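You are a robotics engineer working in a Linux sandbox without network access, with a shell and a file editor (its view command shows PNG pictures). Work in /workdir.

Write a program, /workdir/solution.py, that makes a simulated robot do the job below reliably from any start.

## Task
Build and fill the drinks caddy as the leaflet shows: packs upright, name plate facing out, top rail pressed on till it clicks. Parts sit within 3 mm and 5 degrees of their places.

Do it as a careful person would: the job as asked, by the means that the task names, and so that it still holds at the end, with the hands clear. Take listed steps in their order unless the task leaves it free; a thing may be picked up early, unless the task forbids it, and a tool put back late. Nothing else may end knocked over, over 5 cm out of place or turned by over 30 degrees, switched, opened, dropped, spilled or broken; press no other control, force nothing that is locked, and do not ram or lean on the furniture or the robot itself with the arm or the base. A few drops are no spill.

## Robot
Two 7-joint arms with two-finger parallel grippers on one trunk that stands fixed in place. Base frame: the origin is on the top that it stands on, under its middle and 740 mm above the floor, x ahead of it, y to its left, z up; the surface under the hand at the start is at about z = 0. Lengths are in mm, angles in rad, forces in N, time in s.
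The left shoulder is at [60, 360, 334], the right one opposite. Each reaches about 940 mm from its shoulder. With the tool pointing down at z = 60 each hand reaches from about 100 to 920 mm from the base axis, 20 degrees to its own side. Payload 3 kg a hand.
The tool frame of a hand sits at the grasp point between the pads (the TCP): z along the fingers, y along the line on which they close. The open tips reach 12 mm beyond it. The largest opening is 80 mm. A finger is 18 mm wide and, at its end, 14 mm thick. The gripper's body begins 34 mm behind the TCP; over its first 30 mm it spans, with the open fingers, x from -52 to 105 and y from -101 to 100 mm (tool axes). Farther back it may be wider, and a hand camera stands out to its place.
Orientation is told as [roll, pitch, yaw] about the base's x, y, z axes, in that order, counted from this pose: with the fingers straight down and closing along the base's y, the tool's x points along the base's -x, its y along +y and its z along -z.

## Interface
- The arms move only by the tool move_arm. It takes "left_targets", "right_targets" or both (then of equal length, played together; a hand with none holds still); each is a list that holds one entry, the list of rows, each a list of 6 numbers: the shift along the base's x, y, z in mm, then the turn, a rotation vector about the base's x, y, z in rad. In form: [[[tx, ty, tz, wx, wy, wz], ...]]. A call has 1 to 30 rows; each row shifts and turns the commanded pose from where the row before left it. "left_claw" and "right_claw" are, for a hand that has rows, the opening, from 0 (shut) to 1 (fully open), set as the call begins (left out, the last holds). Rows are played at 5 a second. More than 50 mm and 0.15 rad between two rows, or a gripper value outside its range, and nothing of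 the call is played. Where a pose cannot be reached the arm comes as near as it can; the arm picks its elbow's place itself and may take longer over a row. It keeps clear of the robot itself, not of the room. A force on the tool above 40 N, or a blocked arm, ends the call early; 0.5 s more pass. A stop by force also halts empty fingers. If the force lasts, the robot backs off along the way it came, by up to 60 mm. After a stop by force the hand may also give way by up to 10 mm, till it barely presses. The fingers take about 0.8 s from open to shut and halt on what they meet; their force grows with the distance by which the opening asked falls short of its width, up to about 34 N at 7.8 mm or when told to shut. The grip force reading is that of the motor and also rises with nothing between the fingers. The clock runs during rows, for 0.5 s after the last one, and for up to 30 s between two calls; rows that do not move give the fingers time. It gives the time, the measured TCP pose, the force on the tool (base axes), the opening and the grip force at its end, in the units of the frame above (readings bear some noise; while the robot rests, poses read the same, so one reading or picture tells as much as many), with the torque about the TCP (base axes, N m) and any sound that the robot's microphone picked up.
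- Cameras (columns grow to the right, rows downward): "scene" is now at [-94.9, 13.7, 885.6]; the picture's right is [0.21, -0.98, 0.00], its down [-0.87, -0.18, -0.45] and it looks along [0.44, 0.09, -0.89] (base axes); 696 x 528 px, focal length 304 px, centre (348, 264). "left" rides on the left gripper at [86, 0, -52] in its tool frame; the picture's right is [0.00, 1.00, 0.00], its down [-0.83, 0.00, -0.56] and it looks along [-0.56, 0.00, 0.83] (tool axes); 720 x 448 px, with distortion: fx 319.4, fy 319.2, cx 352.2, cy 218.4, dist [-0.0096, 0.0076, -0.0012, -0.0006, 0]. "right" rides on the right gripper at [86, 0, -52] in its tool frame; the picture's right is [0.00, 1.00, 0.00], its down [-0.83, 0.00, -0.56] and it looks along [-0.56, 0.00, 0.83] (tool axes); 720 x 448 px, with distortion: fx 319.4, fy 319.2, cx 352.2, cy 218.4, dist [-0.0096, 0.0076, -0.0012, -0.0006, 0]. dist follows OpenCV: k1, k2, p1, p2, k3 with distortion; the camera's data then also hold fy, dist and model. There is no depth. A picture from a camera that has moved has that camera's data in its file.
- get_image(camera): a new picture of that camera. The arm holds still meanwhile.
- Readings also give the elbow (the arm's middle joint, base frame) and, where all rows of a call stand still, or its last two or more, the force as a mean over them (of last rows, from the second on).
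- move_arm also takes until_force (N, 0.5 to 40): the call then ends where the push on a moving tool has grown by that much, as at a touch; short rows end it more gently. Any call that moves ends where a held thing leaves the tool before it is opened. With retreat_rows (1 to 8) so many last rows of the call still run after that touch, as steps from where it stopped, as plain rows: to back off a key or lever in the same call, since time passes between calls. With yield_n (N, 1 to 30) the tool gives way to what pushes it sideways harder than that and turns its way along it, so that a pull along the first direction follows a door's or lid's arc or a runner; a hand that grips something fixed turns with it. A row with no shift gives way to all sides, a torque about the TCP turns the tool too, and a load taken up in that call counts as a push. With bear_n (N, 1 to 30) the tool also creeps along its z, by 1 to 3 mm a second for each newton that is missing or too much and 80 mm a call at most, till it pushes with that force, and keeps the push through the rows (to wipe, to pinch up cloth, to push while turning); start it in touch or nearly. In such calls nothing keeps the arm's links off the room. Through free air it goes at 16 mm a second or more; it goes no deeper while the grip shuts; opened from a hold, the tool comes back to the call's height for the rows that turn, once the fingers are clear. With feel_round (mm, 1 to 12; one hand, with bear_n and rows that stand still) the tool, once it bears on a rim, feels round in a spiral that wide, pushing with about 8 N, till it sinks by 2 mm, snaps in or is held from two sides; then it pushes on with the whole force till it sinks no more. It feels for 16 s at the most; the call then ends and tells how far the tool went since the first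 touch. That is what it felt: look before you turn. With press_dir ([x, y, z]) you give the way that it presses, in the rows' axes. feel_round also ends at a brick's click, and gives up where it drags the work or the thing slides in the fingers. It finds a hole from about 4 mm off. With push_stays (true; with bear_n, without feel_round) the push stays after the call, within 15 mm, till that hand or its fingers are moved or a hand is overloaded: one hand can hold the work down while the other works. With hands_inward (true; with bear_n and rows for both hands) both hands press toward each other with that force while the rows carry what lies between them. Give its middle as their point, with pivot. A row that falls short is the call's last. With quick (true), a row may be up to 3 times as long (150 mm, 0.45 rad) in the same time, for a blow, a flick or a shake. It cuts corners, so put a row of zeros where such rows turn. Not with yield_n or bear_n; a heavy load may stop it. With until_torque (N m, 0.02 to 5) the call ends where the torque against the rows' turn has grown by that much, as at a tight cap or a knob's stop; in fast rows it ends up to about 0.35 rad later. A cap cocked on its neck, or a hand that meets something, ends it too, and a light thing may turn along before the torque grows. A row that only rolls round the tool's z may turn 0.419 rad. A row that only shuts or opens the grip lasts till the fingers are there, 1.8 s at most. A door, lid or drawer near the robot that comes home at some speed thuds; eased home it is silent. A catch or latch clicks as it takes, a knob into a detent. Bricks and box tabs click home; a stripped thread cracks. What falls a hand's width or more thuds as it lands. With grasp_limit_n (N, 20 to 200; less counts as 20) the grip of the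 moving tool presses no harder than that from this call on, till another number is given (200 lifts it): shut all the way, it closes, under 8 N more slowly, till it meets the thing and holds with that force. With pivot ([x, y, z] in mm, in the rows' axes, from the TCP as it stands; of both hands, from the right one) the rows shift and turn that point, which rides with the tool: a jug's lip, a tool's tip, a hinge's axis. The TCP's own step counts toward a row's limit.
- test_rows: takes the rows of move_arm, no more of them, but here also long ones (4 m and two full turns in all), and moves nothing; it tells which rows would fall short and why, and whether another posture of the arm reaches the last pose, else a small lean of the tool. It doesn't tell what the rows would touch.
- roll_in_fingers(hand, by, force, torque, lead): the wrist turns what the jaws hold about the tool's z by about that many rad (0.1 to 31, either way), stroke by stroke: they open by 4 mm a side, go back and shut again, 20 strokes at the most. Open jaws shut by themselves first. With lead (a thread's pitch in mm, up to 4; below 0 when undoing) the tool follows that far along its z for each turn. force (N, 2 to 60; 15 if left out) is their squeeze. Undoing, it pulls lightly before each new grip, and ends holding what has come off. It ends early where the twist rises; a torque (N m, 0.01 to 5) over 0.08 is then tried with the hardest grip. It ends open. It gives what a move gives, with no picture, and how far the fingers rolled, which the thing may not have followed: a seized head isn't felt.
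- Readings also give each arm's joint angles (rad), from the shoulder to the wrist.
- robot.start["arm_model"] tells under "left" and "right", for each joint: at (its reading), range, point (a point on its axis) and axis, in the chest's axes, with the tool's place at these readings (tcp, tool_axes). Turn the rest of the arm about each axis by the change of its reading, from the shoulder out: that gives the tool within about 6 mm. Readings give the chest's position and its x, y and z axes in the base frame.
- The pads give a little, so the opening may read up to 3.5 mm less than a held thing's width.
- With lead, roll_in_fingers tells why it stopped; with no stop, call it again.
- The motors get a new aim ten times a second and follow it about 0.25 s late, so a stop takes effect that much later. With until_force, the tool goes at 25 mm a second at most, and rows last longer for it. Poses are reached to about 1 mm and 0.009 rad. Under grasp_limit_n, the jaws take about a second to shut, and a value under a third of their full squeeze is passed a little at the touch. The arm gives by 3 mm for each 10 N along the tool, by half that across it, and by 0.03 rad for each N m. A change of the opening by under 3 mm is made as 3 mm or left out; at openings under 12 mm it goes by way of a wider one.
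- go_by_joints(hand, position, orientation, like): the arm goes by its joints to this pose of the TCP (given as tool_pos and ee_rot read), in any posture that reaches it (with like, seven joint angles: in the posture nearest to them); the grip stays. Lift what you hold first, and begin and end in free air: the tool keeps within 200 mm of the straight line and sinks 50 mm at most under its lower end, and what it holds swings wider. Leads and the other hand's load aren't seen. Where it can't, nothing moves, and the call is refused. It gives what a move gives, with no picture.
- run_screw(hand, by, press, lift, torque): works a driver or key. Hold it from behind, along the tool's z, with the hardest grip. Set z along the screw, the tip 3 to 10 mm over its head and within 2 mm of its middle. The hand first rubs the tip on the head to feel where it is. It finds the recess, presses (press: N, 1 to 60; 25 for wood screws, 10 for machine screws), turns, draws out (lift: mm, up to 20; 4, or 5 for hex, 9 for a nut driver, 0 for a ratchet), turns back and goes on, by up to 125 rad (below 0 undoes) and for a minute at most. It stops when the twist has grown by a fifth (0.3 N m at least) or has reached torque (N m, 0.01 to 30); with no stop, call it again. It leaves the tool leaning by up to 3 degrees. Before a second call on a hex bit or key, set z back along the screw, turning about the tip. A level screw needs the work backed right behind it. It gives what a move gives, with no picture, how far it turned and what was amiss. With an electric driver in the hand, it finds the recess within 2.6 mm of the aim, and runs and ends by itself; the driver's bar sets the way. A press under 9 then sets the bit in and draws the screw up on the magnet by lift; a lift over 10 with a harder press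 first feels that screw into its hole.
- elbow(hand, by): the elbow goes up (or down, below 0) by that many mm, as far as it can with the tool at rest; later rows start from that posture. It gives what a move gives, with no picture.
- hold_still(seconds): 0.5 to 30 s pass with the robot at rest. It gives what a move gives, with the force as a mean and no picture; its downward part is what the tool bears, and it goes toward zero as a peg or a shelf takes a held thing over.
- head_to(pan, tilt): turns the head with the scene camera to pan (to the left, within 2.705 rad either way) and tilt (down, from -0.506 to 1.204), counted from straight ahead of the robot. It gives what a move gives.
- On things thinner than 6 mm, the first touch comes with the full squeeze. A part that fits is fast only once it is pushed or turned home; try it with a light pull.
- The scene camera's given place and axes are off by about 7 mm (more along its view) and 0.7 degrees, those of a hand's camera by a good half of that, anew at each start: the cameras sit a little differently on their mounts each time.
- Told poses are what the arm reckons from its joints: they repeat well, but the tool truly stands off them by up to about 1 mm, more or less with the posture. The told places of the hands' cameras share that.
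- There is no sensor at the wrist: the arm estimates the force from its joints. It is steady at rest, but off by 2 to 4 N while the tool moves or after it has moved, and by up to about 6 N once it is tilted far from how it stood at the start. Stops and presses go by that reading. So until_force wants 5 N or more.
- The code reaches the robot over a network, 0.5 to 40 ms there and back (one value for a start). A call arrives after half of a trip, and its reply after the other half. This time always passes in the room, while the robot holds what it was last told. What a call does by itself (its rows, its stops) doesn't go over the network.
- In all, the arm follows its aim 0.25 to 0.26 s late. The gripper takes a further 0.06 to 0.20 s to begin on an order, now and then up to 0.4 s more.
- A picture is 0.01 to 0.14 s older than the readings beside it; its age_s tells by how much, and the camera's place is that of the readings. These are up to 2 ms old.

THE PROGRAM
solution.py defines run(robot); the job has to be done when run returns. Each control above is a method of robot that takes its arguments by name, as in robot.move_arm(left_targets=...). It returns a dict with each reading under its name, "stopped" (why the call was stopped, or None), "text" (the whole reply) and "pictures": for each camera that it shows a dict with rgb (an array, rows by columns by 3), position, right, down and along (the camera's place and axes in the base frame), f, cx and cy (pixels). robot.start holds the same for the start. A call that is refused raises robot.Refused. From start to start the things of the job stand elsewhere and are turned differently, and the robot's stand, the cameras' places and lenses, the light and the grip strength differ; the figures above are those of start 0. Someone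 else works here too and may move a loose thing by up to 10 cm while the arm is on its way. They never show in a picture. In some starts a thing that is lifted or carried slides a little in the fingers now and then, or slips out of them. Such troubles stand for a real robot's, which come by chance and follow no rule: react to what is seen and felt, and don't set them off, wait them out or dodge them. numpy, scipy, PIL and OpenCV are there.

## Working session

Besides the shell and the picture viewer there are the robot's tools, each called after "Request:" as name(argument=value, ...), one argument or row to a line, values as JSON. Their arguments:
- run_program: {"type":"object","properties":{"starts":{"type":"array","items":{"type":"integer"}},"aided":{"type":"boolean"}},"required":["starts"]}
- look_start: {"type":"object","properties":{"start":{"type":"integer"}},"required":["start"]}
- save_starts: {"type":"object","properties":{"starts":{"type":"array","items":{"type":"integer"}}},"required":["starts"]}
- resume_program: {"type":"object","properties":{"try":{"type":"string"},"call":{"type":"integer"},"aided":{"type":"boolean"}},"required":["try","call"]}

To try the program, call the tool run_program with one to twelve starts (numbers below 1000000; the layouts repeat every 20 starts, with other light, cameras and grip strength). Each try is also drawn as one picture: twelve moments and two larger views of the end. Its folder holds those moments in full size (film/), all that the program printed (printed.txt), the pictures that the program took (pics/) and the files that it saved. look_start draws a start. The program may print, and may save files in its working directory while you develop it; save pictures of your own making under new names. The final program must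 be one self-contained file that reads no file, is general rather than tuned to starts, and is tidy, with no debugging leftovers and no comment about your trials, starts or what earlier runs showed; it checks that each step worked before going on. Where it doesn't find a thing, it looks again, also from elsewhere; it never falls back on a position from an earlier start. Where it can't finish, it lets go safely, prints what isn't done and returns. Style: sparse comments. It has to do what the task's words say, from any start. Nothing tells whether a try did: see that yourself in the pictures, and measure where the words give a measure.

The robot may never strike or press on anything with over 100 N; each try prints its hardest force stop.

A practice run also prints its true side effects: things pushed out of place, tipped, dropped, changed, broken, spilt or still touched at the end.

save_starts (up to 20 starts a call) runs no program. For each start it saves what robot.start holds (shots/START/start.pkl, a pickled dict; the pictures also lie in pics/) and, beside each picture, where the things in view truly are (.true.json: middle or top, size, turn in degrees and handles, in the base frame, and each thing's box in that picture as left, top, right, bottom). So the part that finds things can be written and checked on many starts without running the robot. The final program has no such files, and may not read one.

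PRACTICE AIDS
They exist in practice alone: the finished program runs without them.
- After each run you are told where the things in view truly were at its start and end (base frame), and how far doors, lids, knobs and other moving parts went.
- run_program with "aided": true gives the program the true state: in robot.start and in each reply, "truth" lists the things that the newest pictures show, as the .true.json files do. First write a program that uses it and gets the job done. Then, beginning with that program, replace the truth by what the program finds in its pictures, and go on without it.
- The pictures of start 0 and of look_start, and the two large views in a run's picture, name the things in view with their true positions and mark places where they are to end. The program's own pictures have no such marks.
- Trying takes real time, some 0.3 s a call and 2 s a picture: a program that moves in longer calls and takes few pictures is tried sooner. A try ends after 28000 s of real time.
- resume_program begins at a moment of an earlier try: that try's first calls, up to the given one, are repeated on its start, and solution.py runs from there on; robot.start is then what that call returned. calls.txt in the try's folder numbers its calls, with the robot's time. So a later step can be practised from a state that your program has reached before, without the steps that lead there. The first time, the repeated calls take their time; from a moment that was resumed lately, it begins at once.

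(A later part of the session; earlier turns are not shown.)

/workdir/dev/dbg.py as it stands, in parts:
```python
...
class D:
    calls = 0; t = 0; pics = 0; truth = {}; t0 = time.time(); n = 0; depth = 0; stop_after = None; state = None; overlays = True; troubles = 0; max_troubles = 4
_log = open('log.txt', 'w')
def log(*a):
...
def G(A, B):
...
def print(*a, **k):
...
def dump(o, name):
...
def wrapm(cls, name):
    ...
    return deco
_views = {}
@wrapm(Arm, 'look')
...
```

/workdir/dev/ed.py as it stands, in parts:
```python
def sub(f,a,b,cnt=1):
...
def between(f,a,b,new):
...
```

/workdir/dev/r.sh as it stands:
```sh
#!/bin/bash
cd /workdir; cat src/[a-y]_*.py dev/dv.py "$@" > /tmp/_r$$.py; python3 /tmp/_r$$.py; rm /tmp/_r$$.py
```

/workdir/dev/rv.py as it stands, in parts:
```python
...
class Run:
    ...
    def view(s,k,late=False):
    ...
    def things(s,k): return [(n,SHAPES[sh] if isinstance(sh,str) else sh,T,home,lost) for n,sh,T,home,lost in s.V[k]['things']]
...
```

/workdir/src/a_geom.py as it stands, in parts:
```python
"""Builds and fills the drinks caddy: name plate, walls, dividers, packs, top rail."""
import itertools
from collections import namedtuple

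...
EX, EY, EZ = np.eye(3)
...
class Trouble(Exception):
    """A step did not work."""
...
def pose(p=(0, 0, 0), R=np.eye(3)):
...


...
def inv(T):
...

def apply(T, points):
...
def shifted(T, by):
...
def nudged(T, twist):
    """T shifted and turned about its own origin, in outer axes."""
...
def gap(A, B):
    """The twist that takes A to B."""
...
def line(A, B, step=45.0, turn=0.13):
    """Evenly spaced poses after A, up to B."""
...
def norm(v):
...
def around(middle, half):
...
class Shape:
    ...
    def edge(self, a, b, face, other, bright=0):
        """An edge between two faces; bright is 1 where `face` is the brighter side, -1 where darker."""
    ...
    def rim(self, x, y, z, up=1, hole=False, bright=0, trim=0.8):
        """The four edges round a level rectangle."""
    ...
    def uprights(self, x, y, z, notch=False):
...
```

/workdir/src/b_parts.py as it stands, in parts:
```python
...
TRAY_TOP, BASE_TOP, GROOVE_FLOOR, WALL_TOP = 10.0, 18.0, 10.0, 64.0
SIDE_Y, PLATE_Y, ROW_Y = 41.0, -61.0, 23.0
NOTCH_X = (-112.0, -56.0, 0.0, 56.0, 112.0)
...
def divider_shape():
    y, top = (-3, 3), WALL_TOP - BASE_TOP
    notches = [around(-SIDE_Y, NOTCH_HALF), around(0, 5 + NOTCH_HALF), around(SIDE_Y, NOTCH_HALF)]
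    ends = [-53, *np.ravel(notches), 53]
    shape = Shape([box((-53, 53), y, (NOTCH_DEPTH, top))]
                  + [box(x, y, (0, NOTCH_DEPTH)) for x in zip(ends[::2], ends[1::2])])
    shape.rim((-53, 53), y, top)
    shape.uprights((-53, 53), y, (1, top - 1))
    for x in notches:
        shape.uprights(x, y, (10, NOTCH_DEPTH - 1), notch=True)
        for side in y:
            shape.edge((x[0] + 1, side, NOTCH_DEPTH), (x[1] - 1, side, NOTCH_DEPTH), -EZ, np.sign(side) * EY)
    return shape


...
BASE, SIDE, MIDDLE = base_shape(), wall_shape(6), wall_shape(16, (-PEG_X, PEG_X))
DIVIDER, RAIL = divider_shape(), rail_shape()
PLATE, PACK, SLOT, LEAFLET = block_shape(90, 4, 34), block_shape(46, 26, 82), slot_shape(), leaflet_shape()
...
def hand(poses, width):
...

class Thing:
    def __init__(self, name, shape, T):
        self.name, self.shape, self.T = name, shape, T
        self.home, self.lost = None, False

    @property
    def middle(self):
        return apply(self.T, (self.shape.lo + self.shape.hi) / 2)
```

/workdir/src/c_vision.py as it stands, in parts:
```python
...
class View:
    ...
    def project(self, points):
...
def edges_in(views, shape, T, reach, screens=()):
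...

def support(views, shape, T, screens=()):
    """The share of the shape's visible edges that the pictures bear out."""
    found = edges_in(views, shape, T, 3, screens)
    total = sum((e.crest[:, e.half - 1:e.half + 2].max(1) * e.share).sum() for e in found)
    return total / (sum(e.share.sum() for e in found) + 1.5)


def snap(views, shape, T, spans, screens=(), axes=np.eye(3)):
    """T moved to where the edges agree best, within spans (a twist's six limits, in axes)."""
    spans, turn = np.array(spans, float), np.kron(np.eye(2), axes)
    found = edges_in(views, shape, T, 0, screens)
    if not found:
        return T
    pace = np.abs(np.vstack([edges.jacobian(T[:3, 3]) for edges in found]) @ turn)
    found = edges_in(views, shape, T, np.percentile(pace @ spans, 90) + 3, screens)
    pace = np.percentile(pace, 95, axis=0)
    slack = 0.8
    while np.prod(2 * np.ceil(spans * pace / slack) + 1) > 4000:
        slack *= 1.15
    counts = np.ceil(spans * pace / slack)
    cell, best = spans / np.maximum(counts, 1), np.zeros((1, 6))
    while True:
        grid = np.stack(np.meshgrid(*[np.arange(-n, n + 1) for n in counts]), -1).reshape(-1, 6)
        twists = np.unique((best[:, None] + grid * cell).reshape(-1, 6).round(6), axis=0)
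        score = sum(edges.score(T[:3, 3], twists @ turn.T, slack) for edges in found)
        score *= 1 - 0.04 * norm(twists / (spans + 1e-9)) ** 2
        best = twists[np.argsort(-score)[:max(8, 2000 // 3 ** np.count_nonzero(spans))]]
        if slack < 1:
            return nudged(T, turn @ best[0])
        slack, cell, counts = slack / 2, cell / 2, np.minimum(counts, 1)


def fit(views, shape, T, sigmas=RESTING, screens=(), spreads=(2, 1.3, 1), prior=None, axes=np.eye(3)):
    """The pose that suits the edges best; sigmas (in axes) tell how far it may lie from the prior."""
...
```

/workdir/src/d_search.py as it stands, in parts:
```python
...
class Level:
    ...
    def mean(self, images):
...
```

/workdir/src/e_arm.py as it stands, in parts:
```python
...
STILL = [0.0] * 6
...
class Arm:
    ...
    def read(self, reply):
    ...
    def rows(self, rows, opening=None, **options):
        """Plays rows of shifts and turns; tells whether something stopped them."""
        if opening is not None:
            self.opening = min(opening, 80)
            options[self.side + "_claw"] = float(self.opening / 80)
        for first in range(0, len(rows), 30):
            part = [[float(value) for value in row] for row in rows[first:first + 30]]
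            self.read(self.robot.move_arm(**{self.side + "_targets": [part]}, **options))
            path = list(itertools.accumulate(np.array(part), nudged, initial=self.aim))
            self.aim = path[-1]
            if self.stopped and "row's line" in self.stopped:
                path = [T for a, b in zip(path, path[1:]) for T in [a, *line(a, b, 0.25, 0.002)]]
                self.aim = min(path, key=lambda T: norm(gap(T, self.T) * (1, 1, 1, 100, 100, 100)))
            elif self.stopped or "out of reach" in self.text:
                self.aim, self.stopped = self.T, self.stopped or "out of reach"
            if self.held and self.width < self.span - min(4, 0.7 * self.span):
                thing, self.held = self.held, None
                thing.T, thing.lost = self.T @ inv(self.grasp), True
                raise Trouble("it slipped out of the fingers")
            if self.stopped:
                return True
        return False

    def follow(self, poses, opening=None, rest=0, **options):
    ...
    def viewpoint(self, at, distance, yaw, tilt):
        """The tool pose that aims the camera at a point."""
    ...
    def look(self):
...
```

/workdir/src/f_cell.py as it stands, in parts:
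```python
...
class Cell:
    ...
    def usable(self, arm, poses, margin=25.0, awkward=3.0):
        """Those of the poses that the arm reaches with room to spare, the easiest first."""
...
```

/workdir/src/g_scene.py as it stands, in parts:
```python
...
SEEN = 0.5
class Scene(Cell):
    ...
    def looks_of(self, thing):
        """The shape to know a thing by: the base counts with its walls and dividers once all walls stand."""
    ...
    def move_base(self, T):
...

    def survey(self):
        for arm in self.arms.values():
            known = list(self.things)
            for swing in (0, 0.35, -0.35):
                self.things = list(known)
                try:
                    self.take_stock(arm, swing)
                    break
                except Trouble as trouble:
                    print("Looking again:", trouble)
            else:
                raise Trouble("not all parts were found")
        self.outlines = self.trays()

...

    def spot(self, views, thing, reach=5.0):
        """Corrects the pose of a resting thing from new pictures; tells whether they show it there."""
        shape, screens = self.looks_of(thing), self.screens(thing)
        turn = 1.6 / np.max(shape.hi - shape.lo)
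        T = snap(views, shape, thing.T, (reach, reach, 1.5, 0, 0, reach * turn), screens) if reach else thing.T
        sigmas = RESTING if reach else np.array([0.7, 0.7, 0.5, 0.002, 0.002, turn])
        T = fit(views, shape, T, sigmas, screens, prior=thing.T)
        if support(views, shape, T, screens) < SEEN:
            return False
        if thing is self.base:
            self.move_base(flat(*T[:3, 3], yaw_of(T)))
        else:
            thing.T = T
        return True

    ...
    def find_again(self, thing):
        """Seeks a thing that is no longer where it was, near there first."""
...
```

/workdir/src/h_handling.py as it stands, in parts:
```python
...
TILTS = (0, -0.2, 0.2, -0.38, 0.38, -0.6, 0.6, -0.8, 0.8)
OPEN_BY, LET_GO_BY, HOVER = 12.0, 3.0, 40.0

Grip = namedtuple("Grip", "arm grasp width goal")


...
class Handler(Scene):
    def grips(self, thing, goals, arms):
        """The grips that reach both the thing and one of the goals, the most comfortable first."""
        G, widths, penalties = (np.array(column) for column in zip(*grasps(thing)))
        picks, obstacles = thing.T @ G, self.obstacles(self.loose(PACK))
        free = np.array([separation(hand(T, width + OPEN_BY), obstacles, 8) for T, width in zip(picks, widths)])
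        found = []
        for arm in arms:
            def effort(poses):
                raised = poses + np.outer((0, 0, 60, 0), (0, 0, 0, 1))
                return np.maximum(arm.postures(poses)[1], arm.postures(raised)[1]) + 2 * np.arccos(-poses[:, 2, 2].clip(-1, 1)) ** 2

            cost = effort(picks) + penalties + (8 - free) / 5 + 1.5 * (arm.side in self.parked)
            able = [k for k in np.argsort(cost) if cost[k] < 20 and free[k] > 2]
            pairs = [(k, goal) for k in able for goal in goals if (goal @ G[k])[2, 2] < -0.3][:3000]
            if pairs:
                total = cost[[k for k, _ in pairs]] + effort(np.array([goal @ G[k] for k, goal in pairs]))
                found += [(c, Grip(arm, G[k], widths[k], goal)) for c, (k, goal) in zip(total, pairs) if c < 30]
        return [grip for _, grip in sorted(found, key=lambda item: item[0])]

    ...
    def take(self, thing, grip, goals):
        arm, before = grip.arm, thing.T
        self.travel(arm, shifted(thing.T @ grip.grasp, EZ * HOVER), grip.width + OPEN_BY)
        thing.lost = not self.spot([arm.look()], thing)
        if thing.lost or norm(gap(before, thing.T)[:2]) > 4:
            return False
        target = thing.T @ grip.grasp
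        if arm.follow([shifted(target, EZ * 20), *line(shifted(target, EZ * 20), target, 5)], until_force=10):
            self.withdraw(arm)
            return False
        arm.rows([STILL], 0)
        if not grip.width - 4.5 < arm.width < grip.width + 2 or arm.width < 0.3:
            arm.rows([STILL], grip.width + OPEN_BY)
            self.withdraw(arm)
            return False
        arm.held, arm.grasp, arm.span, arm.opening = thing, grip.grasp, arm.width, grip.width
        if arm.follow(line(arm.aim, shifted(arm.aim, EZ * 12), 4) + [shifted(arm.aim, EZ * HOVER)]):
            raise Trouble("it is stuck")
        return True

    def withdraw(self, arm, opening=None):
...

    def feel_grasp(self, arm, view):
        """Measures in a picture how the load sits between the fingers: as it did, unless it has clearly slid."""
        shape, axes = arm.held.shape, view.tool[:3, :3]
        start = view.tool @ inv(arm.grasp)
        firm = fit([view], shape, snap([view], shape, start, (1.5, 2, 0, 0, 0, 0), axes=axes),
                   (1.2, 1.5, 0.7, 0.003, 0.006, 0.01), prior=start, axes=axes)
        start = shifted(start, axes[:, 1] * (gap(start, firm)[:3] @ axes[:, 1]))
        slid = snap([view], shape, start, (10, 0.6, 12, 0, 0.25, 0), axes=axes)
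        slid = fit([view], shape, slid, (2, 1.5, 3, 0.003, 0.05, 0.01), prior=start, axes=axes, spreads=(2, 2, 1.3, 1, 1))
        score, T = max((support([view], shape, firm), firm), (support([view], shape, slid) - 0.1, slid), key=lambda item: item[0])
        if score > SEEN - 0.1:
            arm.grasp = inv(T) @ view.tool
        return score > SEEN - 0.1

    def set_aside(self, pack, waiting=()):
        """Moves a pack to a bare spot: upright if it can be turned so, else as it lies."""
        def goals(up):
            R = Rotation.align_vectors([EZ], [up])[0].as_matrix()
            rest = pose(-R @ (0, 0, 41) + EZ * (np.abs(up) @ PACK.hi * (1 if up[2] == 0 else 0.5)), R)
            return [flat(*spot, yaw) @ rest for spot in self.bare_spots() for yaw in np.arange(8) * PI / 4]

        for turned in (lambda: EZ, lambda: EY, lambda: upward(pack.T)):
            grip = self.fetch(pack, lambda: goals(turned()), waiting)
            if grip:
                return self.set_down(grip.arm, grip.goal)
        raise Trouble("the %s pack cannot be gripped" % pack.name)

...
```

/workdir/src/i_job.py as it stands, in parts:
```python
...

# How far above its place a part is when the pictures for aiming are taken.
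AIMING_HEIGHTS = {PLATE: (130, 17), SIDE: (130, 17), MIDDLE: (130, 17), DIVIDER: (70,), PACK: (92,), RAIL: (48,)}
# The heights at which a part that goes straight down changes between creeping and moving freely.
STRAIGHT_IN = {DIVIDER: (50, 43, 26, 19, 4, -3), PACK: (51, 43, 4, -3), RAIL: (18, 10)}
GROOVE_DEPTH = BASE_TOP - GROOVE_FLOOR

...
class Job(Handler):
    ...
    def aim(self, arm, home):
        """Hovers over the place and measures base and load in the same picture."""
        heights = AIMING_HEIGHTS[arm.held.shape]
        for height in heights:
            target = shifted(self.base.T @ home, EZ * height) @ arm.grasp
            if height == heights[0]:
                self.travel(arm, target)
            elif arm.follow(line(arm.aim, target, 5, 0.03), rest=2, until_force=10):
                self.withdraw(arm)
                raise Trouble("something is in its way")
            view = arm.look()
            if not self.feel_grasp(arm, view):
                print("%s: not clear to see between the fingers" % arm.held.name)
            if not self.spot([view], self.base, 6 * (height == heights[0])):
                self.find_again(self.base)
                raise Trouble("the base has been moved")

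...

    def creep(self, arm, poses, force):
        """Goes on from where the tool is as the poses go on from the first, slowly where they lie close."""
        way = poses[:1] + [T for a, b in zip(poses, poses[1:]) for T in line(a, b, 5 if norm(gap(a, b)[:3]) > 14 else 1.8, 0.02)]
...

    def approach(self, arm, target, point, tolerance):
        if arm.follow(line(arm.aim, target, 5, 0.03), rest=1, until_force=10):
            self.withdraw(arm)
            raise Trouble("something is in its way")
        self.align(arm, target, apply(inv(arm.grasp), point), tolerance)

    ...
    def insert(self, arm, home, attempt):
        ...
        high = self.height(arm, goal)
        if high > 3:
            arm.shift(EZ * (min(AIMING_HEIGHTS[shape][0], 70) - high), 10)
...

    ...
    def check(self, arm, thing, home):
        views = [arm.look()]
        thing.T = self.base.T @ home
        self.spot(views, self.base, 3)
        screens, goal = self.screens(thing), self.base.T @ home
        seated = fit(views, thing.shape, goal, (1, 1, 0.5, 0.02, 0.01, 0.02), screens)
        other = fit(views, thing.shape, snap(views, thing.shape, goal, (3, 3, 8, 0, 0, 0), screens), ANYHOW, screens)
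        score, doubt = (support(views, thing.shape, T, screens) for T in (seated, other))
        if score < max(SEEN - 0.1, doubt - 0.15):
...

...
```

View /workdir/v/m.png

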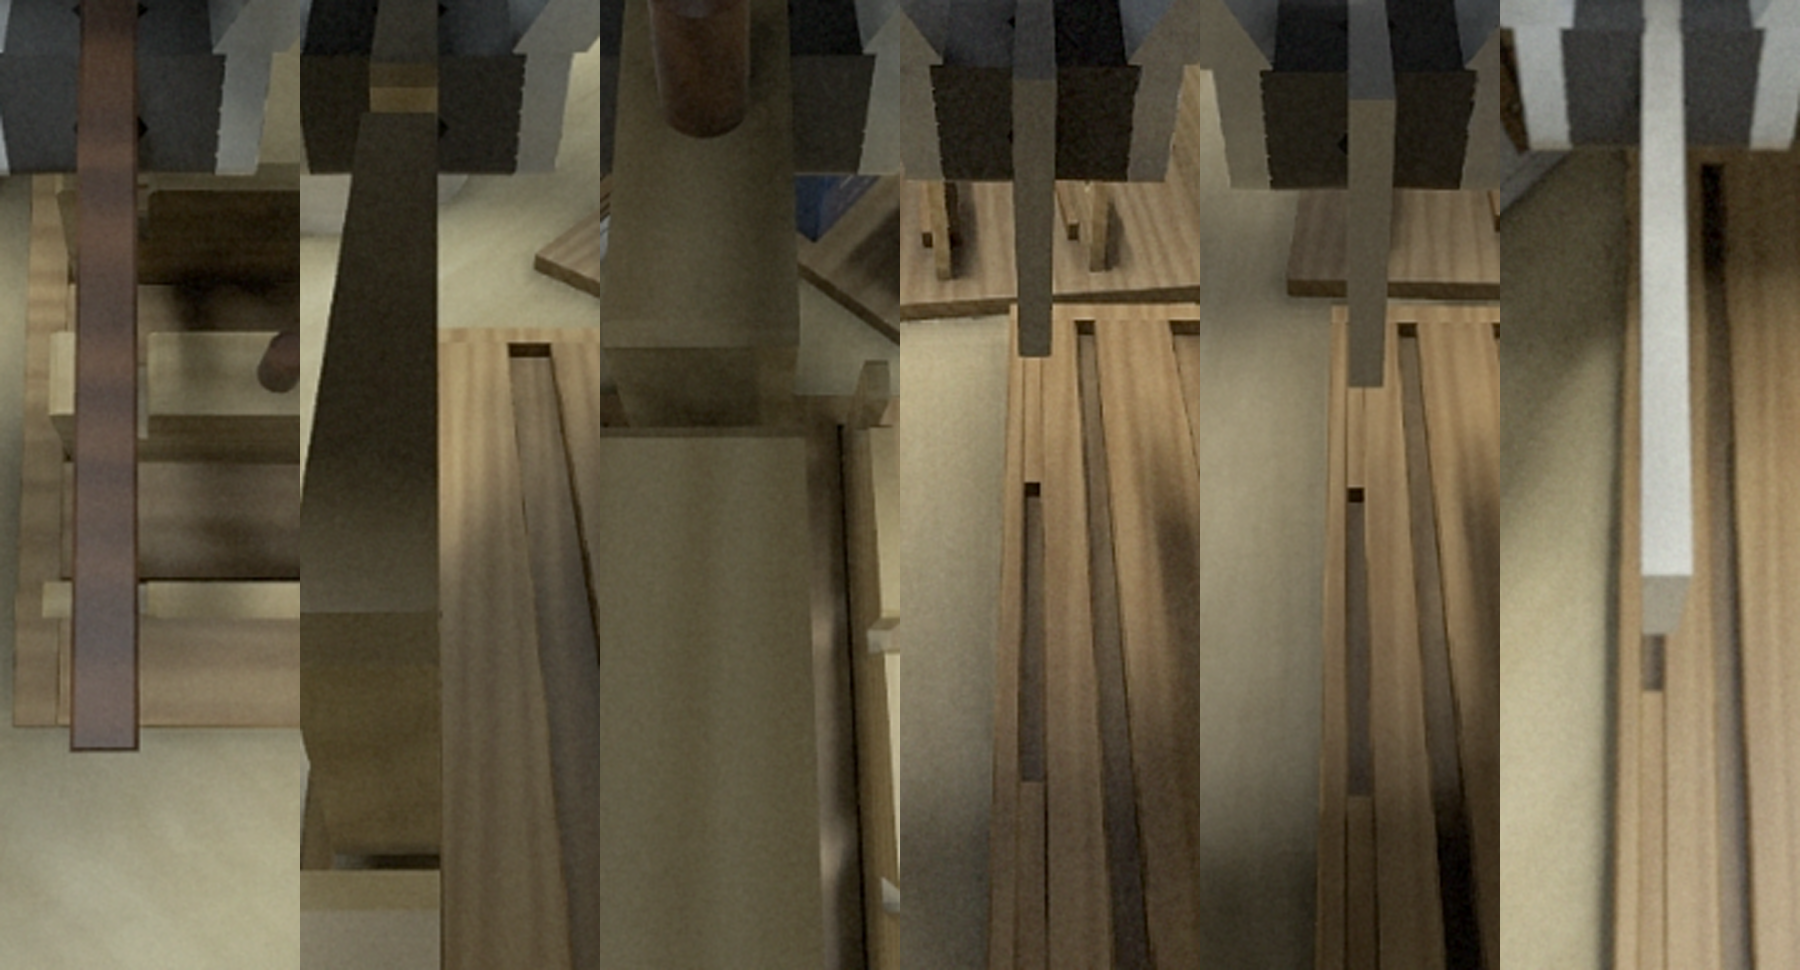

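```bash
cd /workdir && cat > /tmp/e.py <<'E'
from ed import *
between('e_arm.py','            path = list(itertools.accumulate','            if self.held and self.width','''            before, self.aim = self.aim, functools.reduce(nudged, np.array(part), self.aim)
            if self.stopped or "out of reach" in self.text:
                self.aim, self.stopped = self.T, self.stopped or "out of reach"
            elif norm(gap(before, self.aim)[:3]) > 60 and norm(self.force) < 8:
                # A stop leaves the commanded pose in doubt; long free moves show where it is.
                self.aim = nudged(self.aim, 0.4 * gap(self.aim, self.T))
''')
sub('a_geom.py','import itertools\n','import functools\nimport itertools\n')
sub('b_parts.py','''    shape.rim((-53, 53), y, top)
    shape.uprights((-53, 53), y, (1, top - 1))
''','''    bevelled = around(0, 52.85), around(0, 2.85)
    shape.rim(*bevelled, top - 0.15)
    shape.uprights(*bevelled, (1, top - 1))
    for side in (-1, 1):
        shape.edge((52.85 * side, -2.2, 0.15), (52.85 * side, 2.2, 0.15), side * EX, -EZ)
''')
between('c_vision.py','def support(','\n\ndef snap','''def support(views, shape, T, screens=(), swell=0):
    """The share of the shape's visible edges that the pictures bear out, with its outline up to swell steps off."""
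    found, total = edges_in(views, shape, T, 3, screens), 0
    for e in found:
        crest = cv2.dilate(e.crest, np.ones((1, 3)))
        total += max(crest[np.arange(e.count), e.half + (k * e.outward).astype(int)] @ e.share for k in range(-swell, swell + 1))
    return total / (sum(e.share.sum() for e in found) + 1.5)
''')
sub('b_parts.py','''class Thing:''','''def levelled(shape, T):
    """T laid exactly on the floor that it nearly rests on, if there is one."""
    k = np.abs(T[2, :3]).argmax()
    tilt = np.cross(T[:3, k] * np.sign(T[2, k]), EZ)
    middle = (shape.lo + shape.hi) / 2
    level = nudged(T @ pose(middle), np.r_[0, 0, 0, tilt]) @ pose(-middle)
    lift = min(np.array(FLOORS) - apply(level, [shape.lo, shape.hi])[:, 2].min(), key=abs)
    return shifted(level, EZ * lift) if abs(lift) < 2.5 and norm(tilt) < 0.03 else T


class Thing:''')
sub('b_parts.py','SIDE_Y, PLATE_Y, ROW_Y','FLOORS = (0, TRAY_TOP, BASE_TOP)\nSIDE_Y, PLATE_Y, ROW_Y')
between('g_scene.py','    def spot(','        if thing is self.base:\n            self.move_base(flat','''    def spot(self, views, thing, reach=5.0):
        """Corrects the pose of a resting thing from new pictures; tells whether they show it there."""
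        shape, screens, prior = self.looks_of(thing), self.screens(thing), levelled(thing.shape, thing.T)
        turn = 1.6 / np.max(shape.hi - shape.lo)
        T = snap(views, shape, prior, (reach, reach, 1, 0, 0, reach * turn), screens)
        T = fit(views, shape, T, (reach / 2, reach / 2, 0.6, 0.002, 0.002, reach * turn), screens, prior=prior)
        if support(views, shape, T, screens, 1) < SEEN:
            return False
''')
sub('g_scene.py','''    def survey(self):''','''    def glance(self, arm, thing):
        """A picture of a thing from aside, at the least turn of the hand."""
        yaw = np.arctan2(-arm.T[1, 0], -arm.T[0, 0])
        for turn in (0.7, 1.4, 2.2, 0):
            poses = [arm.viewpoint(thing.middle, 230, yaw + way * turn, tilt) for way in (-1, 1) for tilt in (0, 0.35)]
            for T in self.usable(arm, poses, 20, 2)[:1]:
                return [self.view(arm, T)]
        return [arm.look()]

    def survey(self):''')
between('h_handling.py','    def feel_grasp(','    def set_aside','''    def feel_grasp(self, arm, view):
        """Measures in a picture how the load sits between the fingers: as it did, unless it has clearly slid."""
        shape, axes = arm.held.shape, view.tool[:3, :3]
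        start = view.tool @ inv(arm.grasp)
        firm = fit([view], shape, snap([view], shape, start, (1.5, 2, 0, 0, 0, 0), axes=axes),
                   (1, 1.5, 0.5, 0.003, 0.008, 0.01), prior=start, axes=axes)
        start = shifted(start, axes[:, 1] * (gap(start, firm)[:3] @ axes[:, 1]))
        slid = snap([view], shape, start, (10, 0.6, 12, 0, 0.25, 0), axes=axes)
        slid = fit([view], shape, slid, (2, 1.5, 3, 0.003, 0.05, 0.01), prior=start, axes=axes, spreads=(2, 2, 1.3, 1, 1))
        scores = [support([view], shape, T, swell=2) for T in (firm, slid)]
        if max(scores) < SEEN - 0.1:
            return False
        arm.grasp = inv(slid if scores[1] > scores[0] + 0.1 else firm) @ view.tool
        return True

''')
sub('h_handling.py','''        arm.held, arm.grasp, arm.span, arm.opening = thing, grip.grasp, arm.width, grip.width
''','''        miss = gap(np.eye(4), inv(target) @ arm.T) * (1, 0, 1, 0, 1, 0)
        arm.held, arm.grasp = thing, grip.grasp @ nudged(np.eye(4), miss)
        arm.span, arm.opening = arm.width, grip.width
''')
sub('h_handling.py','''            def effort(poses):
                raised = poses + np.outer((0, 0, 60, 0), (0, 0, 0, 1))
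''','''            def effort(poses, lift=60):
                raised = poses + np.outer((0, 0, lift, 0), (0, 0, 0, 1))
''')
sub('h_handling.py','effort(np.array([goal @ G[k] for k, goal in pairs]))','effort(np.array([goal @ G[k] for k, goal in pairs]), AIMING_HEIGHTS[thing.shape][0])')
sub('h_handling.py','''OPEN_BY, LET_GO_BY, HOVER = 12.0, 3.0, 40.0
''','''OPEN_BY, LET_GO_BY, HOVER = 12.0, 3.0, 40.0
# How far above its place a part is when the pictures for aiming are taken.
AIMING_HEIGHTS = {PLATE: (110, 17), SIDE: (130, 17), MIDDLE: (130, 17), DIVIDER: (70,), PACK: (92,), RAIL: (48,)}
''')
between('i_job.py','# How far above','# The heights at','')
between('i_job.py','            if not self.spot([view], self.base, 6','    def creep','''            if height != heights[0]:
                self.spot([view], self.base, 1.2)
            elif not self.spot([view], self.base):
                self.find_again(self.base)
                raise Trouble("the base has been moved")

    def align(self, arm, target, point, tolerance):
        """Brings a point of the load to where the target would put it. The joints stick, so each try comes from one side."""
        outward = (target[:3, 3] - arm.shoulder) * (1, 1, 0)
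        run_up = np.r_[2.5 * np.cross(EZ, outward) / norm(outward) + 7 * EZ, 0, 0, 0.02]
        step = gap(arm.aim, target)
        for _ in range(5):
            arm.rows([step + run_up, STILL, -run_up * (1, 1, 0.4, 1, 1, 1), -run_up * (0, 0, 0.6, 0, 0, 0), STILL])
            turn = gap(arm.T, target)[5]
            error = apply(target, point) - apply(arm.T, point)
            if norm(error[:2]) < tolerance and abs(turn) < tolerance / 70:
                break
            step = np.r_[error - np.cross(EZ * turn, arm.T[:3, :3] @ point), 0, 0, turn]

''')
sub('i_job.py','''        if arm.follow(line(arm.aim, target, 5, 0.03), rest=1, until_force=10):
            self.withdraw(arm)
            raise Trouble("something is in its way")
        self.align''','''        above = shifted(target, EZ * 7)
        if arm.aim[2, 3] > above[2, 3] and arm.follow(line(arm.aim, above, 5, 0.03), until_force=10):
            self.withdraw(arm)
            raise Trouble("something is in its way")
        self.align''')
sub('i_job.py','if high > 3:','if high > LOOSE_AT[shape]:')
sub('i_job.py','GROOVE_DEPTH = BASE','''# The height under which a part has passed all that it can catch on.
LOOSE_AT = {PLATE: 4.5, SIDE: 4.5, MIDDLE: 4.5, DIVIDER: 14, PACK: 20, RAIL: 3}
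GROOVE_DEPTH = BASE''')
sub('i_job.py','''        views = [arm.look()]
        thing.T = self.base.T @ home
''','''        thing.T = self.base.T @ home
        views = [arm.look()] if thing.shape is PACK else self.glance(arm, thing)
''')
sub('i_job.py','support(views, thing.shape, T, screens) for T in (seated, other)','support(views, thing.shape, T, screens, 2) for T in (seated, other)')
sub('i_job.py','(1, 1, 0.5, 0.02, 0.01, 0.02), screens)','(1.5, 1.5, 1, 0.02, 0.01, 0.02), screens, (3, 2, 1.3, 1))')
E
PYTHONPATH=dev python3 /tmp/e.py; python3 - <<'E'
s=open('/workdir/dev/dbg.py').read()
s=s.replace("""_views = {}""","""@wrapm(Arm, 'rows')
def _(o, s, *a, **k):
    r = o(s, *a, **k); log('      lag', G(s.aim, s.T)); return r
_views = {}""").replace("max_troubles = 4","max_troubles = 5")
open('/workdir/dev/dbg.py','w').write(s)
E
cat > /tmp/t.py <<'E'
np.set_printoptions(precision=2,suppress=True,linewidth=200)
for d in ('runs/011_start24','runs/011_start31','runs/011_start34'):
    R=Run(d)
    for k in R.V:
        if not R.V[k]['held']: continue
        v=R.view(k); a=v.arm; nm=a.held
        sh=[t for t in R.things(k) if t[0]==nm][0][1]
        class H: shape=sh
        a.held=H; g=a.grasp
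        ok=Handler.feel_grasp(None,a,v); T=v.tool@inv(a.grasp)
        c=apply(T,(sh.lo+sh.hi)/2)
        tr=sorted(R.V[k]['truth'],key=lambda t:norm(c-t['centre']))
        print(d[-2:],k,nm,ok,gap(inv(g),inv(a.grasp)).round(2),'%.2f'%support([v],sh,T,swell=2),[(c-t['centre']).round(1) for t in tr][:1])
E
dev/r.sh dev/rv.py /tmp/t.py;  N="(4,)" dev/r.sh dev/fake.py dev/dry.py
```

```text
24 24 coffee True [-0.83  1.22 -1.57  0.    0.05 -0.  ] 0.77 [array([-1.3,  0.9,  1.2])]
24 27 cocoa True [-2.21  0.66  1.98  0.    0.02  0.  ] 0.81 [array([ 2.9,  1.8, -2.5])]
24 30 name plate True [ 0.9   1.12  0.04  0.   -0.   -0.  ] 0.75 [array([0.9, 1.2, 0.8])]
24 31 name plate True [ 0.1   0.08 -0.03 -0.   -0.    0.  ] 0.83 [array([0.1, 1.7, 0.7])]
24 34 long side True [ 0.03 -0.03 -0.02  0.    0.   -0.  ] 0.69 [array([ 0.3, -0.1,  0.4])]
24 35 long side True [-0.35 -0.07  0.08  0.    0.    0.  ] 0.68 [array([-0.1,  0.1,  0.8])]
24 38 long side True [-0.39 -0.05 -0.19  0.    0.   -0.  ] 0.73 [array([ 1.1, -0.3, -1.6])]
24 39 long side True [-0.09 -0.05 -0.06  0.   -0.   -0.  ] 0.84 [array([ 0.6, -0.9, -1.3])]
24 42 long side True [ 0.37 -0.02 -0.1   0.   -0.   -0.  ] 0.74 [array([-0.1,  0.5, -0.6])]
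24 43 long side True [0.06 0.05 0.22 0.   0.   0.  ] 0.84 [array([ 0.5, -0.3, -0. ])]
24 44 long side True [ 0.03 -0.01  0.07 -0.    0.   -0.  ] 0.87 [array([ 0.4,  0.3, -0. ])]
24 45 long side True [ 0.09 -0.04  0.3  -0.    0.   -0.  ] 0.81 [array([ 0.4,  0.7, -0.8])]
24 46 long side True [-0.01 -0.04  0.04 -0.    0.   -0.  ] 0.60 [array([-0.2, -0.7,  0. ])]
24 47 long side True [-0.02 -0.04  0.09  0.    0.   -0.  ] 0.88 [array([-0.7,  0.3, -0.8])]
24 48 long side True [-0.01 -0.01  0.1  -0.    0.   -0.  ] 0.81 [array([ 0.4, -0.7,  0.2])]
24 49 long side True [0.02 0.   0.05 0.   0.   0.  ] 0.83 [array([ 1. ,  0.2, -0.4])]
24 50 long side True [ 0.01 -0.   -0.02  0.   -0.    0.  ] 0.88 [array([-0.3,  0.5, -0.1])]
24 51 long side True [ 0.08 -0.03  0.27 -0.    0.   -0.  ] 0.79 [array([ 0.6, -0.1, -0.4])]
24 52 long side True [-0.03 -0.03 -0.01 -0.    0.   -0.  ] 0.60 [array([-0.4, -0.7,  0.3])]
24 53 long side True [ 0.   -0.03  0.01  0.    0.   -0.  ] 0.88 [array([-0.6,  0.3, -0.2])]
24 54 long side True [-0.   -0.01 -0.   -0.    0.   -0.  ] 0.78 [array([ 0.5, -0.1, -0.3])]
24 55 long side True [0.08 0.02 0.27 0.   0.   0.  ] 0.87 [array([ 0.8, -0.4,  0.3])]
24 58 middle wall True [-1.18  0.55 -0.12  0.    0.01  0.  ] 0.46 [array([ 0.8,  0.1, -3. ])]
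24 59 middle wall True [-0.19  0.11  0.05  0.    0.    0.  ] 0.50 [array([ 1.4, -0.3, -2.4])]
24 62 divider True [-1.78  0.54  1.08 -0.    0.02 -0.  ] 0.83 [array([-0.8, -0.2, -2.1])]
24 63 divider True [-0.02  0.04 -0.06 -0.    0.   -0.  ] 0.78 [array([-0.6,  0.7, -4.7])]
31 24 berry True [-2.09 -1.69  0.38  0.    0.01 -0.  ] 0.91 [array([ 1. , -2. , -0.8])]
31 27 name plate True [-1.18 -1.58 -1.93 -0.    0.02 -0.  ] 0.76 [array([-0.2, -3.3,  1.9])]
31 28 name plate True [-0.04 -0.03 -0.02 -0.   -0.   -0.  ] 0.68 [array([-0. , -2.5,  2. ])]
31 29 name plate True [-0.07  0.03  0.01  0.    0.    0.  ] 0.77 [array([-0.9, -3.5,  2.1])]
31 30 name plate True [-0.    0.03  0.01 -0.    0.    0.  ] 0.68 [array([-0.6, -2.8,  2.4])]
31 31 name plate True [-0.02 -0.03  0.03 -0.    0.   -0.  ] 0.77 [array([-0.7, -3.4,  1.9])]
31 32 name plate True [-0.04 -0.03  0.01 -0.    0.   -0.  ] 0.75 [array([-0.5, -3.2,  1.6])]
31 33 name plate True [-0.01  0.03  0.02  0.    0.   -0.  ] 0.77 [array([-0.1, -2.8,  1.9])]
31 34 name plate True [-0.    0.    0.01  0.   -0.   -0.  ] 0.74 [array([ 0. , -2.8,  1.8])]
31 35 name plate True [-0.04 -0.01  0.01  0.    0.    0.  ] 0.77 [array([-0.6, -2.1,  2.2])]
31 36 name plate True [-0.15  0.01  0.   -0.    0.    0.  ] 0.70 [array([-0.7, -2.4,  1.9])]
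34 33 orange True [ 0.77 -0.62 -0.06  0.    0.   -0.  ] 0.84 [array([-0.1, -0.8, -0.2])]
34 42 berry True [-0.37 -0.7   0.37 -0.    0.02 -0.  ] 0.84 [array([ 0. ,  0.6, -2. ])]
34 45 name plate True [-0.03 -0.68  0.04 -0.    0.    0.  ] 0.72 [array([-1.6, -0.4,  1. ])]
34 46 name plate True [ 0.09 -0.07  0.02 -0.    0.    0.  ] 0.76 [array([-1.4, -0.2,  0. ])]
4 rows 2002 20s coc/L>0 cof/L(0.2,0.2)>0 nam(0.2,0.2)0 lon/L(0.4,0.4)0 lon/L(0.2,0.2)0 mid/L(0.2,0.2)x-1040 div/L(0.4,0.4)4 div/L(0.2,0.2)1 div(0.4,0.4)0 min>0 div(0.2,0.2)0 div(0.2,0.2)0 mal/L(0.4,0.4)0 cha/L(0.2,0.2)0 cof/L(0.2,0.2)0 lem/L(0.2,0.2)>0 ber/L(0.2,0.2)0 min/L(0.4,0.4)0 lem/L(0.2,0.2)0 coc/L(0.2,0.2)0 ora/L0 top/L(0.2,0.2)0
```

```bash
cd /workdir && cat > /tmp/t.py <<'E'
ims=[]
for d,k in (('runs/011_start24',18),('runs/011_start31',18),('runs/011_start34',5)):
    v=Run(d).view(k,True); im=(255*(v.rgb/255)**.6).astype(np.uint8); s=3
    im=cv2.resize(im,None,fx=s,fy=s,interpolation=cv2.INTER_CUBIC); w=v.arm.width/2
    for sg in (-1,1):
        for p in ((9,w,12),(-9,w,12),(9,w+14,12),(9,w,-7),(-9,w,-7),(9,w+14,-7)):
            u=(v.project(apply(v.tool,np.array(p)*(1,sg,1)))+.5)*s-.5; cv2.circle(im,(int(u[0]*16),int(u[1]*16)),24,(255,0,0),-1,cv2.LINE_AA,4)
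    im=im[::-1,::-1][:520,300:1900]; ims.append(im)
cv2.imwrite('v/m.png',np.vstack(ims)[...,::-1])
E
dev/r.sh dev/rv.py /tmp/t.py; grep -h mount runs/011*/log.txt runs/009*/log.txt
```

```text
[45 88s r147] mount left [-2.84  0.85  0.1   0.26 -0.28  0.14]
[45 88s r147] mount right [ 2.12 -4.69 -4.26  0.03  0.   -0.08]
[45 86s r143] mount left [-1.15  2.4  -1.71 -0.32  0.22 -0.09]
[45 86s r143] mount right [-0.22  0.34 -2.18 -0.02 -0.45 -0.05]
[64 117s r192] mount left [ 0.48  7.64 -3.09  0.11  0.1   0.08]
[64 117s r192] mount right [ 2.17  1.99  0.59 -0.05  0.26 -0.07]
[44 74s r149] mount left [ 3.38  0.68  0.04 -0.31  0.27 -0.35]
[44 74s r149] mount right [-3.29  1.62  0.04  0.37  0.25 -0.22]
[45 83s r162] mount left [ 2.95  3.64 -1.23 -0.28 -0.06  0.23]
[45 83s r162] mount right [-3.84  1.01 -6.62  0.1  -0.38 -0.16]
[45 85s r159] mount left [-5.06  0.63  1.49  0.04  0.3  -0.05]
[45 85s r159] mount right [-1.06 -3.85  3.47 -0.02  0.17 -0.23]
[45 83s r162] mount left [-1.62  3.86  2.32  0.09  0.19 -0.2 ]
[45 83s r162] mount right [-0.09  4.54  0.69 -0.54 -0.07  0.08]
```

View /workdir/v/m.png

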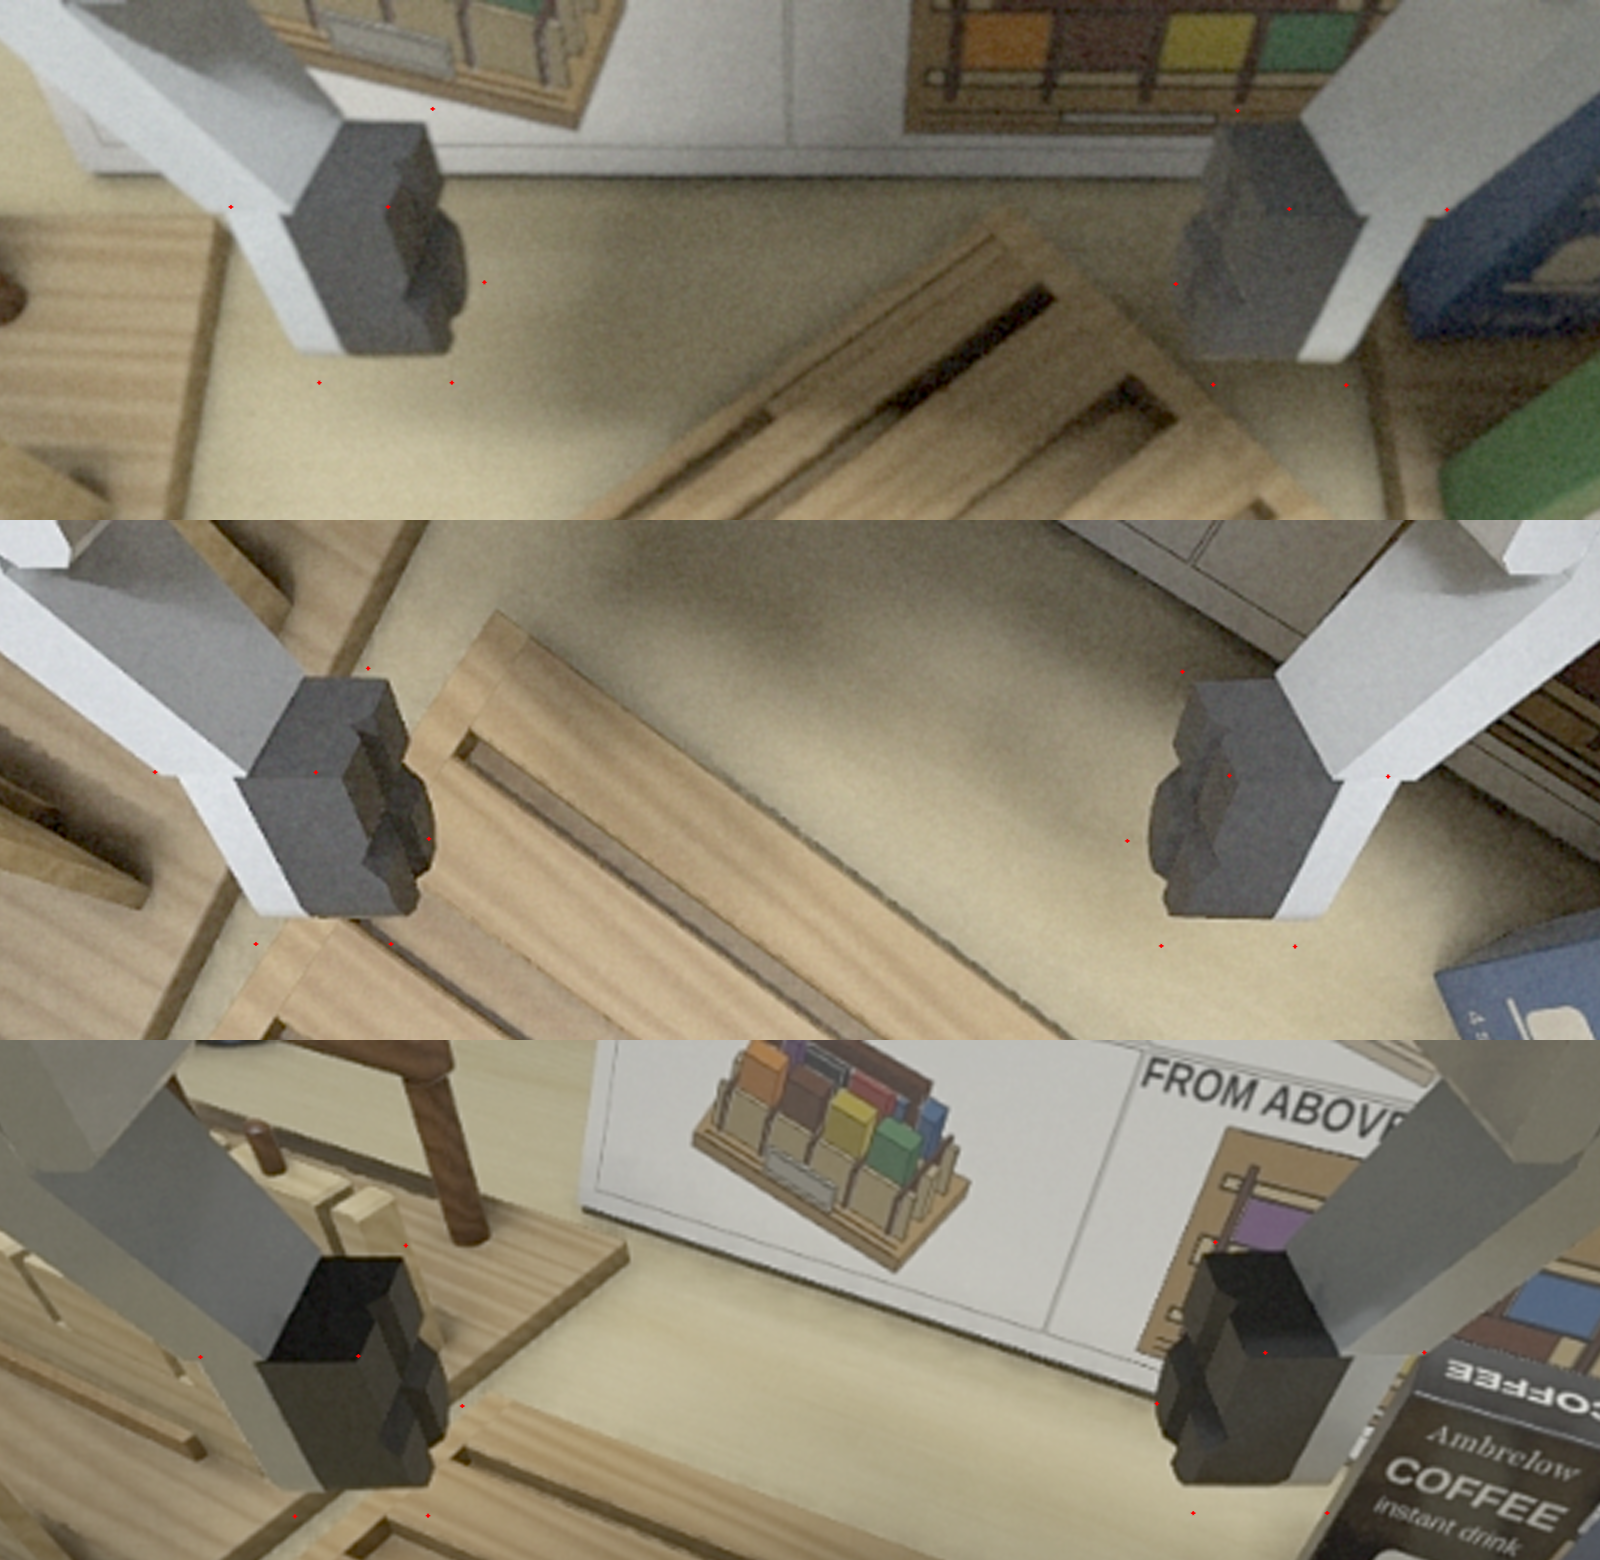

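```bash
cd /workdir && cat > /tmp/t.py <<'E'
np.set_printoptions(precision=2,suppress=True,linewidth=200)
import copy
runs=[d for d in sorted(glob.glob('runs/00[89]_*')+glob.glob('runs/011_*')) if os.path.exists(d+'/views.pkl')]
sets=[]
for d in runs:
    R=Run(d)
    for side in ('left','right'):
        ks=[k for k in R.V if R.V[k]['side']==side and R.V[k]['width']>78 and k<=len(R.files)][1:12]
        vs=[R.view(k,True) for k in ks]
        # mean picture of the hand: background averages out
        v=vs[0]; v.rgb=np.mean([u.rgb for u in vs],0); v.free[:]=1; v.w=np.mean([u.arm.width for u in vs])
        sets.append((d[-2:]+side[0],v,np.std([u.arm.width for u in vs])))
pickle.dump([(n,v.rgb,v.w,inv(v.tool)@v.camera,v.f,v.centre,v.dist) for n,v,_ in sets],open('/tmp/fing.pkl','wb'))
print([(n,round(v.w,2),round(s,2)) for n,v,s in sets])
ims=[]
for n,v,_ in sets[:2]+sets[-6:-4]:
    im=(255*(v.rgb/255)**.6).astype(np.uint8); s=5
    im=cv2.resize(im,None,fx=s,fy=s,interpolation=cv2.INTER_CUBIC); w=v.w/2
    for sg in (-1,1):
        for a,b in (((9,w+1,7.7),(9,w+14,7.7)),((9,w+10,7),(9,w+10,-7)),((9,w+9,-7.7),(-9,w+9,-7.7)),((-9,w+1,-7.7),(-9,w+8,-7.7)),((9,w+1,-7.7),(9,w+8,-7.7))):
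            u=((v.project(apply(v.tool,np.array([a,b])*(1,sg,1)))+.5)*s-.5)*16; cv2.line(im,tuple(u[0].astype(int)),tuple(u[1].astype(int)),(255,0,0),1,cv2.LINE_AA,4)
    im=im[::-1,::-1][100:800]; ims.append(np.hstack([im[:,850:1350],im[:,2350:2850]]))
cv2.imwrite('v/m.png',np.vstack([np.hstack(ims[:2]),np.hstack(ims[2:])])[...,::-1])
E
dev/r.sh dev/rv.py /tmp/t.py
```

```text
[('22l', np.float64(80.0), np.float64(0.0)), ('22r', np.float64(80.0), np.float64(0.0)), ('24l', np.float64(80.1), np.float64(0.0)), ('24r', np.float64(80.1), np.float64(0.0)), ('28l', np.float64(79.9), np.float64(0.0)), ('28r', np.float64(79.9), np.float64(0.0)), ('30l', np.float64(80.1), np.float64(0.0)), ('30r', np.float64(80.1), np.float64(0.0)), ('42l', np.float64(80.1), np.float64(0.0)), ('42r', np.float64(80.1), np.float64(0.0)), ('44l', np.float64(79.9), np.float64(0.0)), ('44r', np.float64(79.9), np.float64(0.0)), ('24l', np.float64(80.1), np.float64(0.0)), ('24r', np.float64(80.1), np.float64(0.0)), ('31l', np.float64(80.0), np.float64(0.0)), ('31r', np.float64(80.0), np.float64(0.0)), ('34l', np.float64(80.0), np.float64(0.0)), ('34r', np.float64(80.0), np.float64(0.0))]
```

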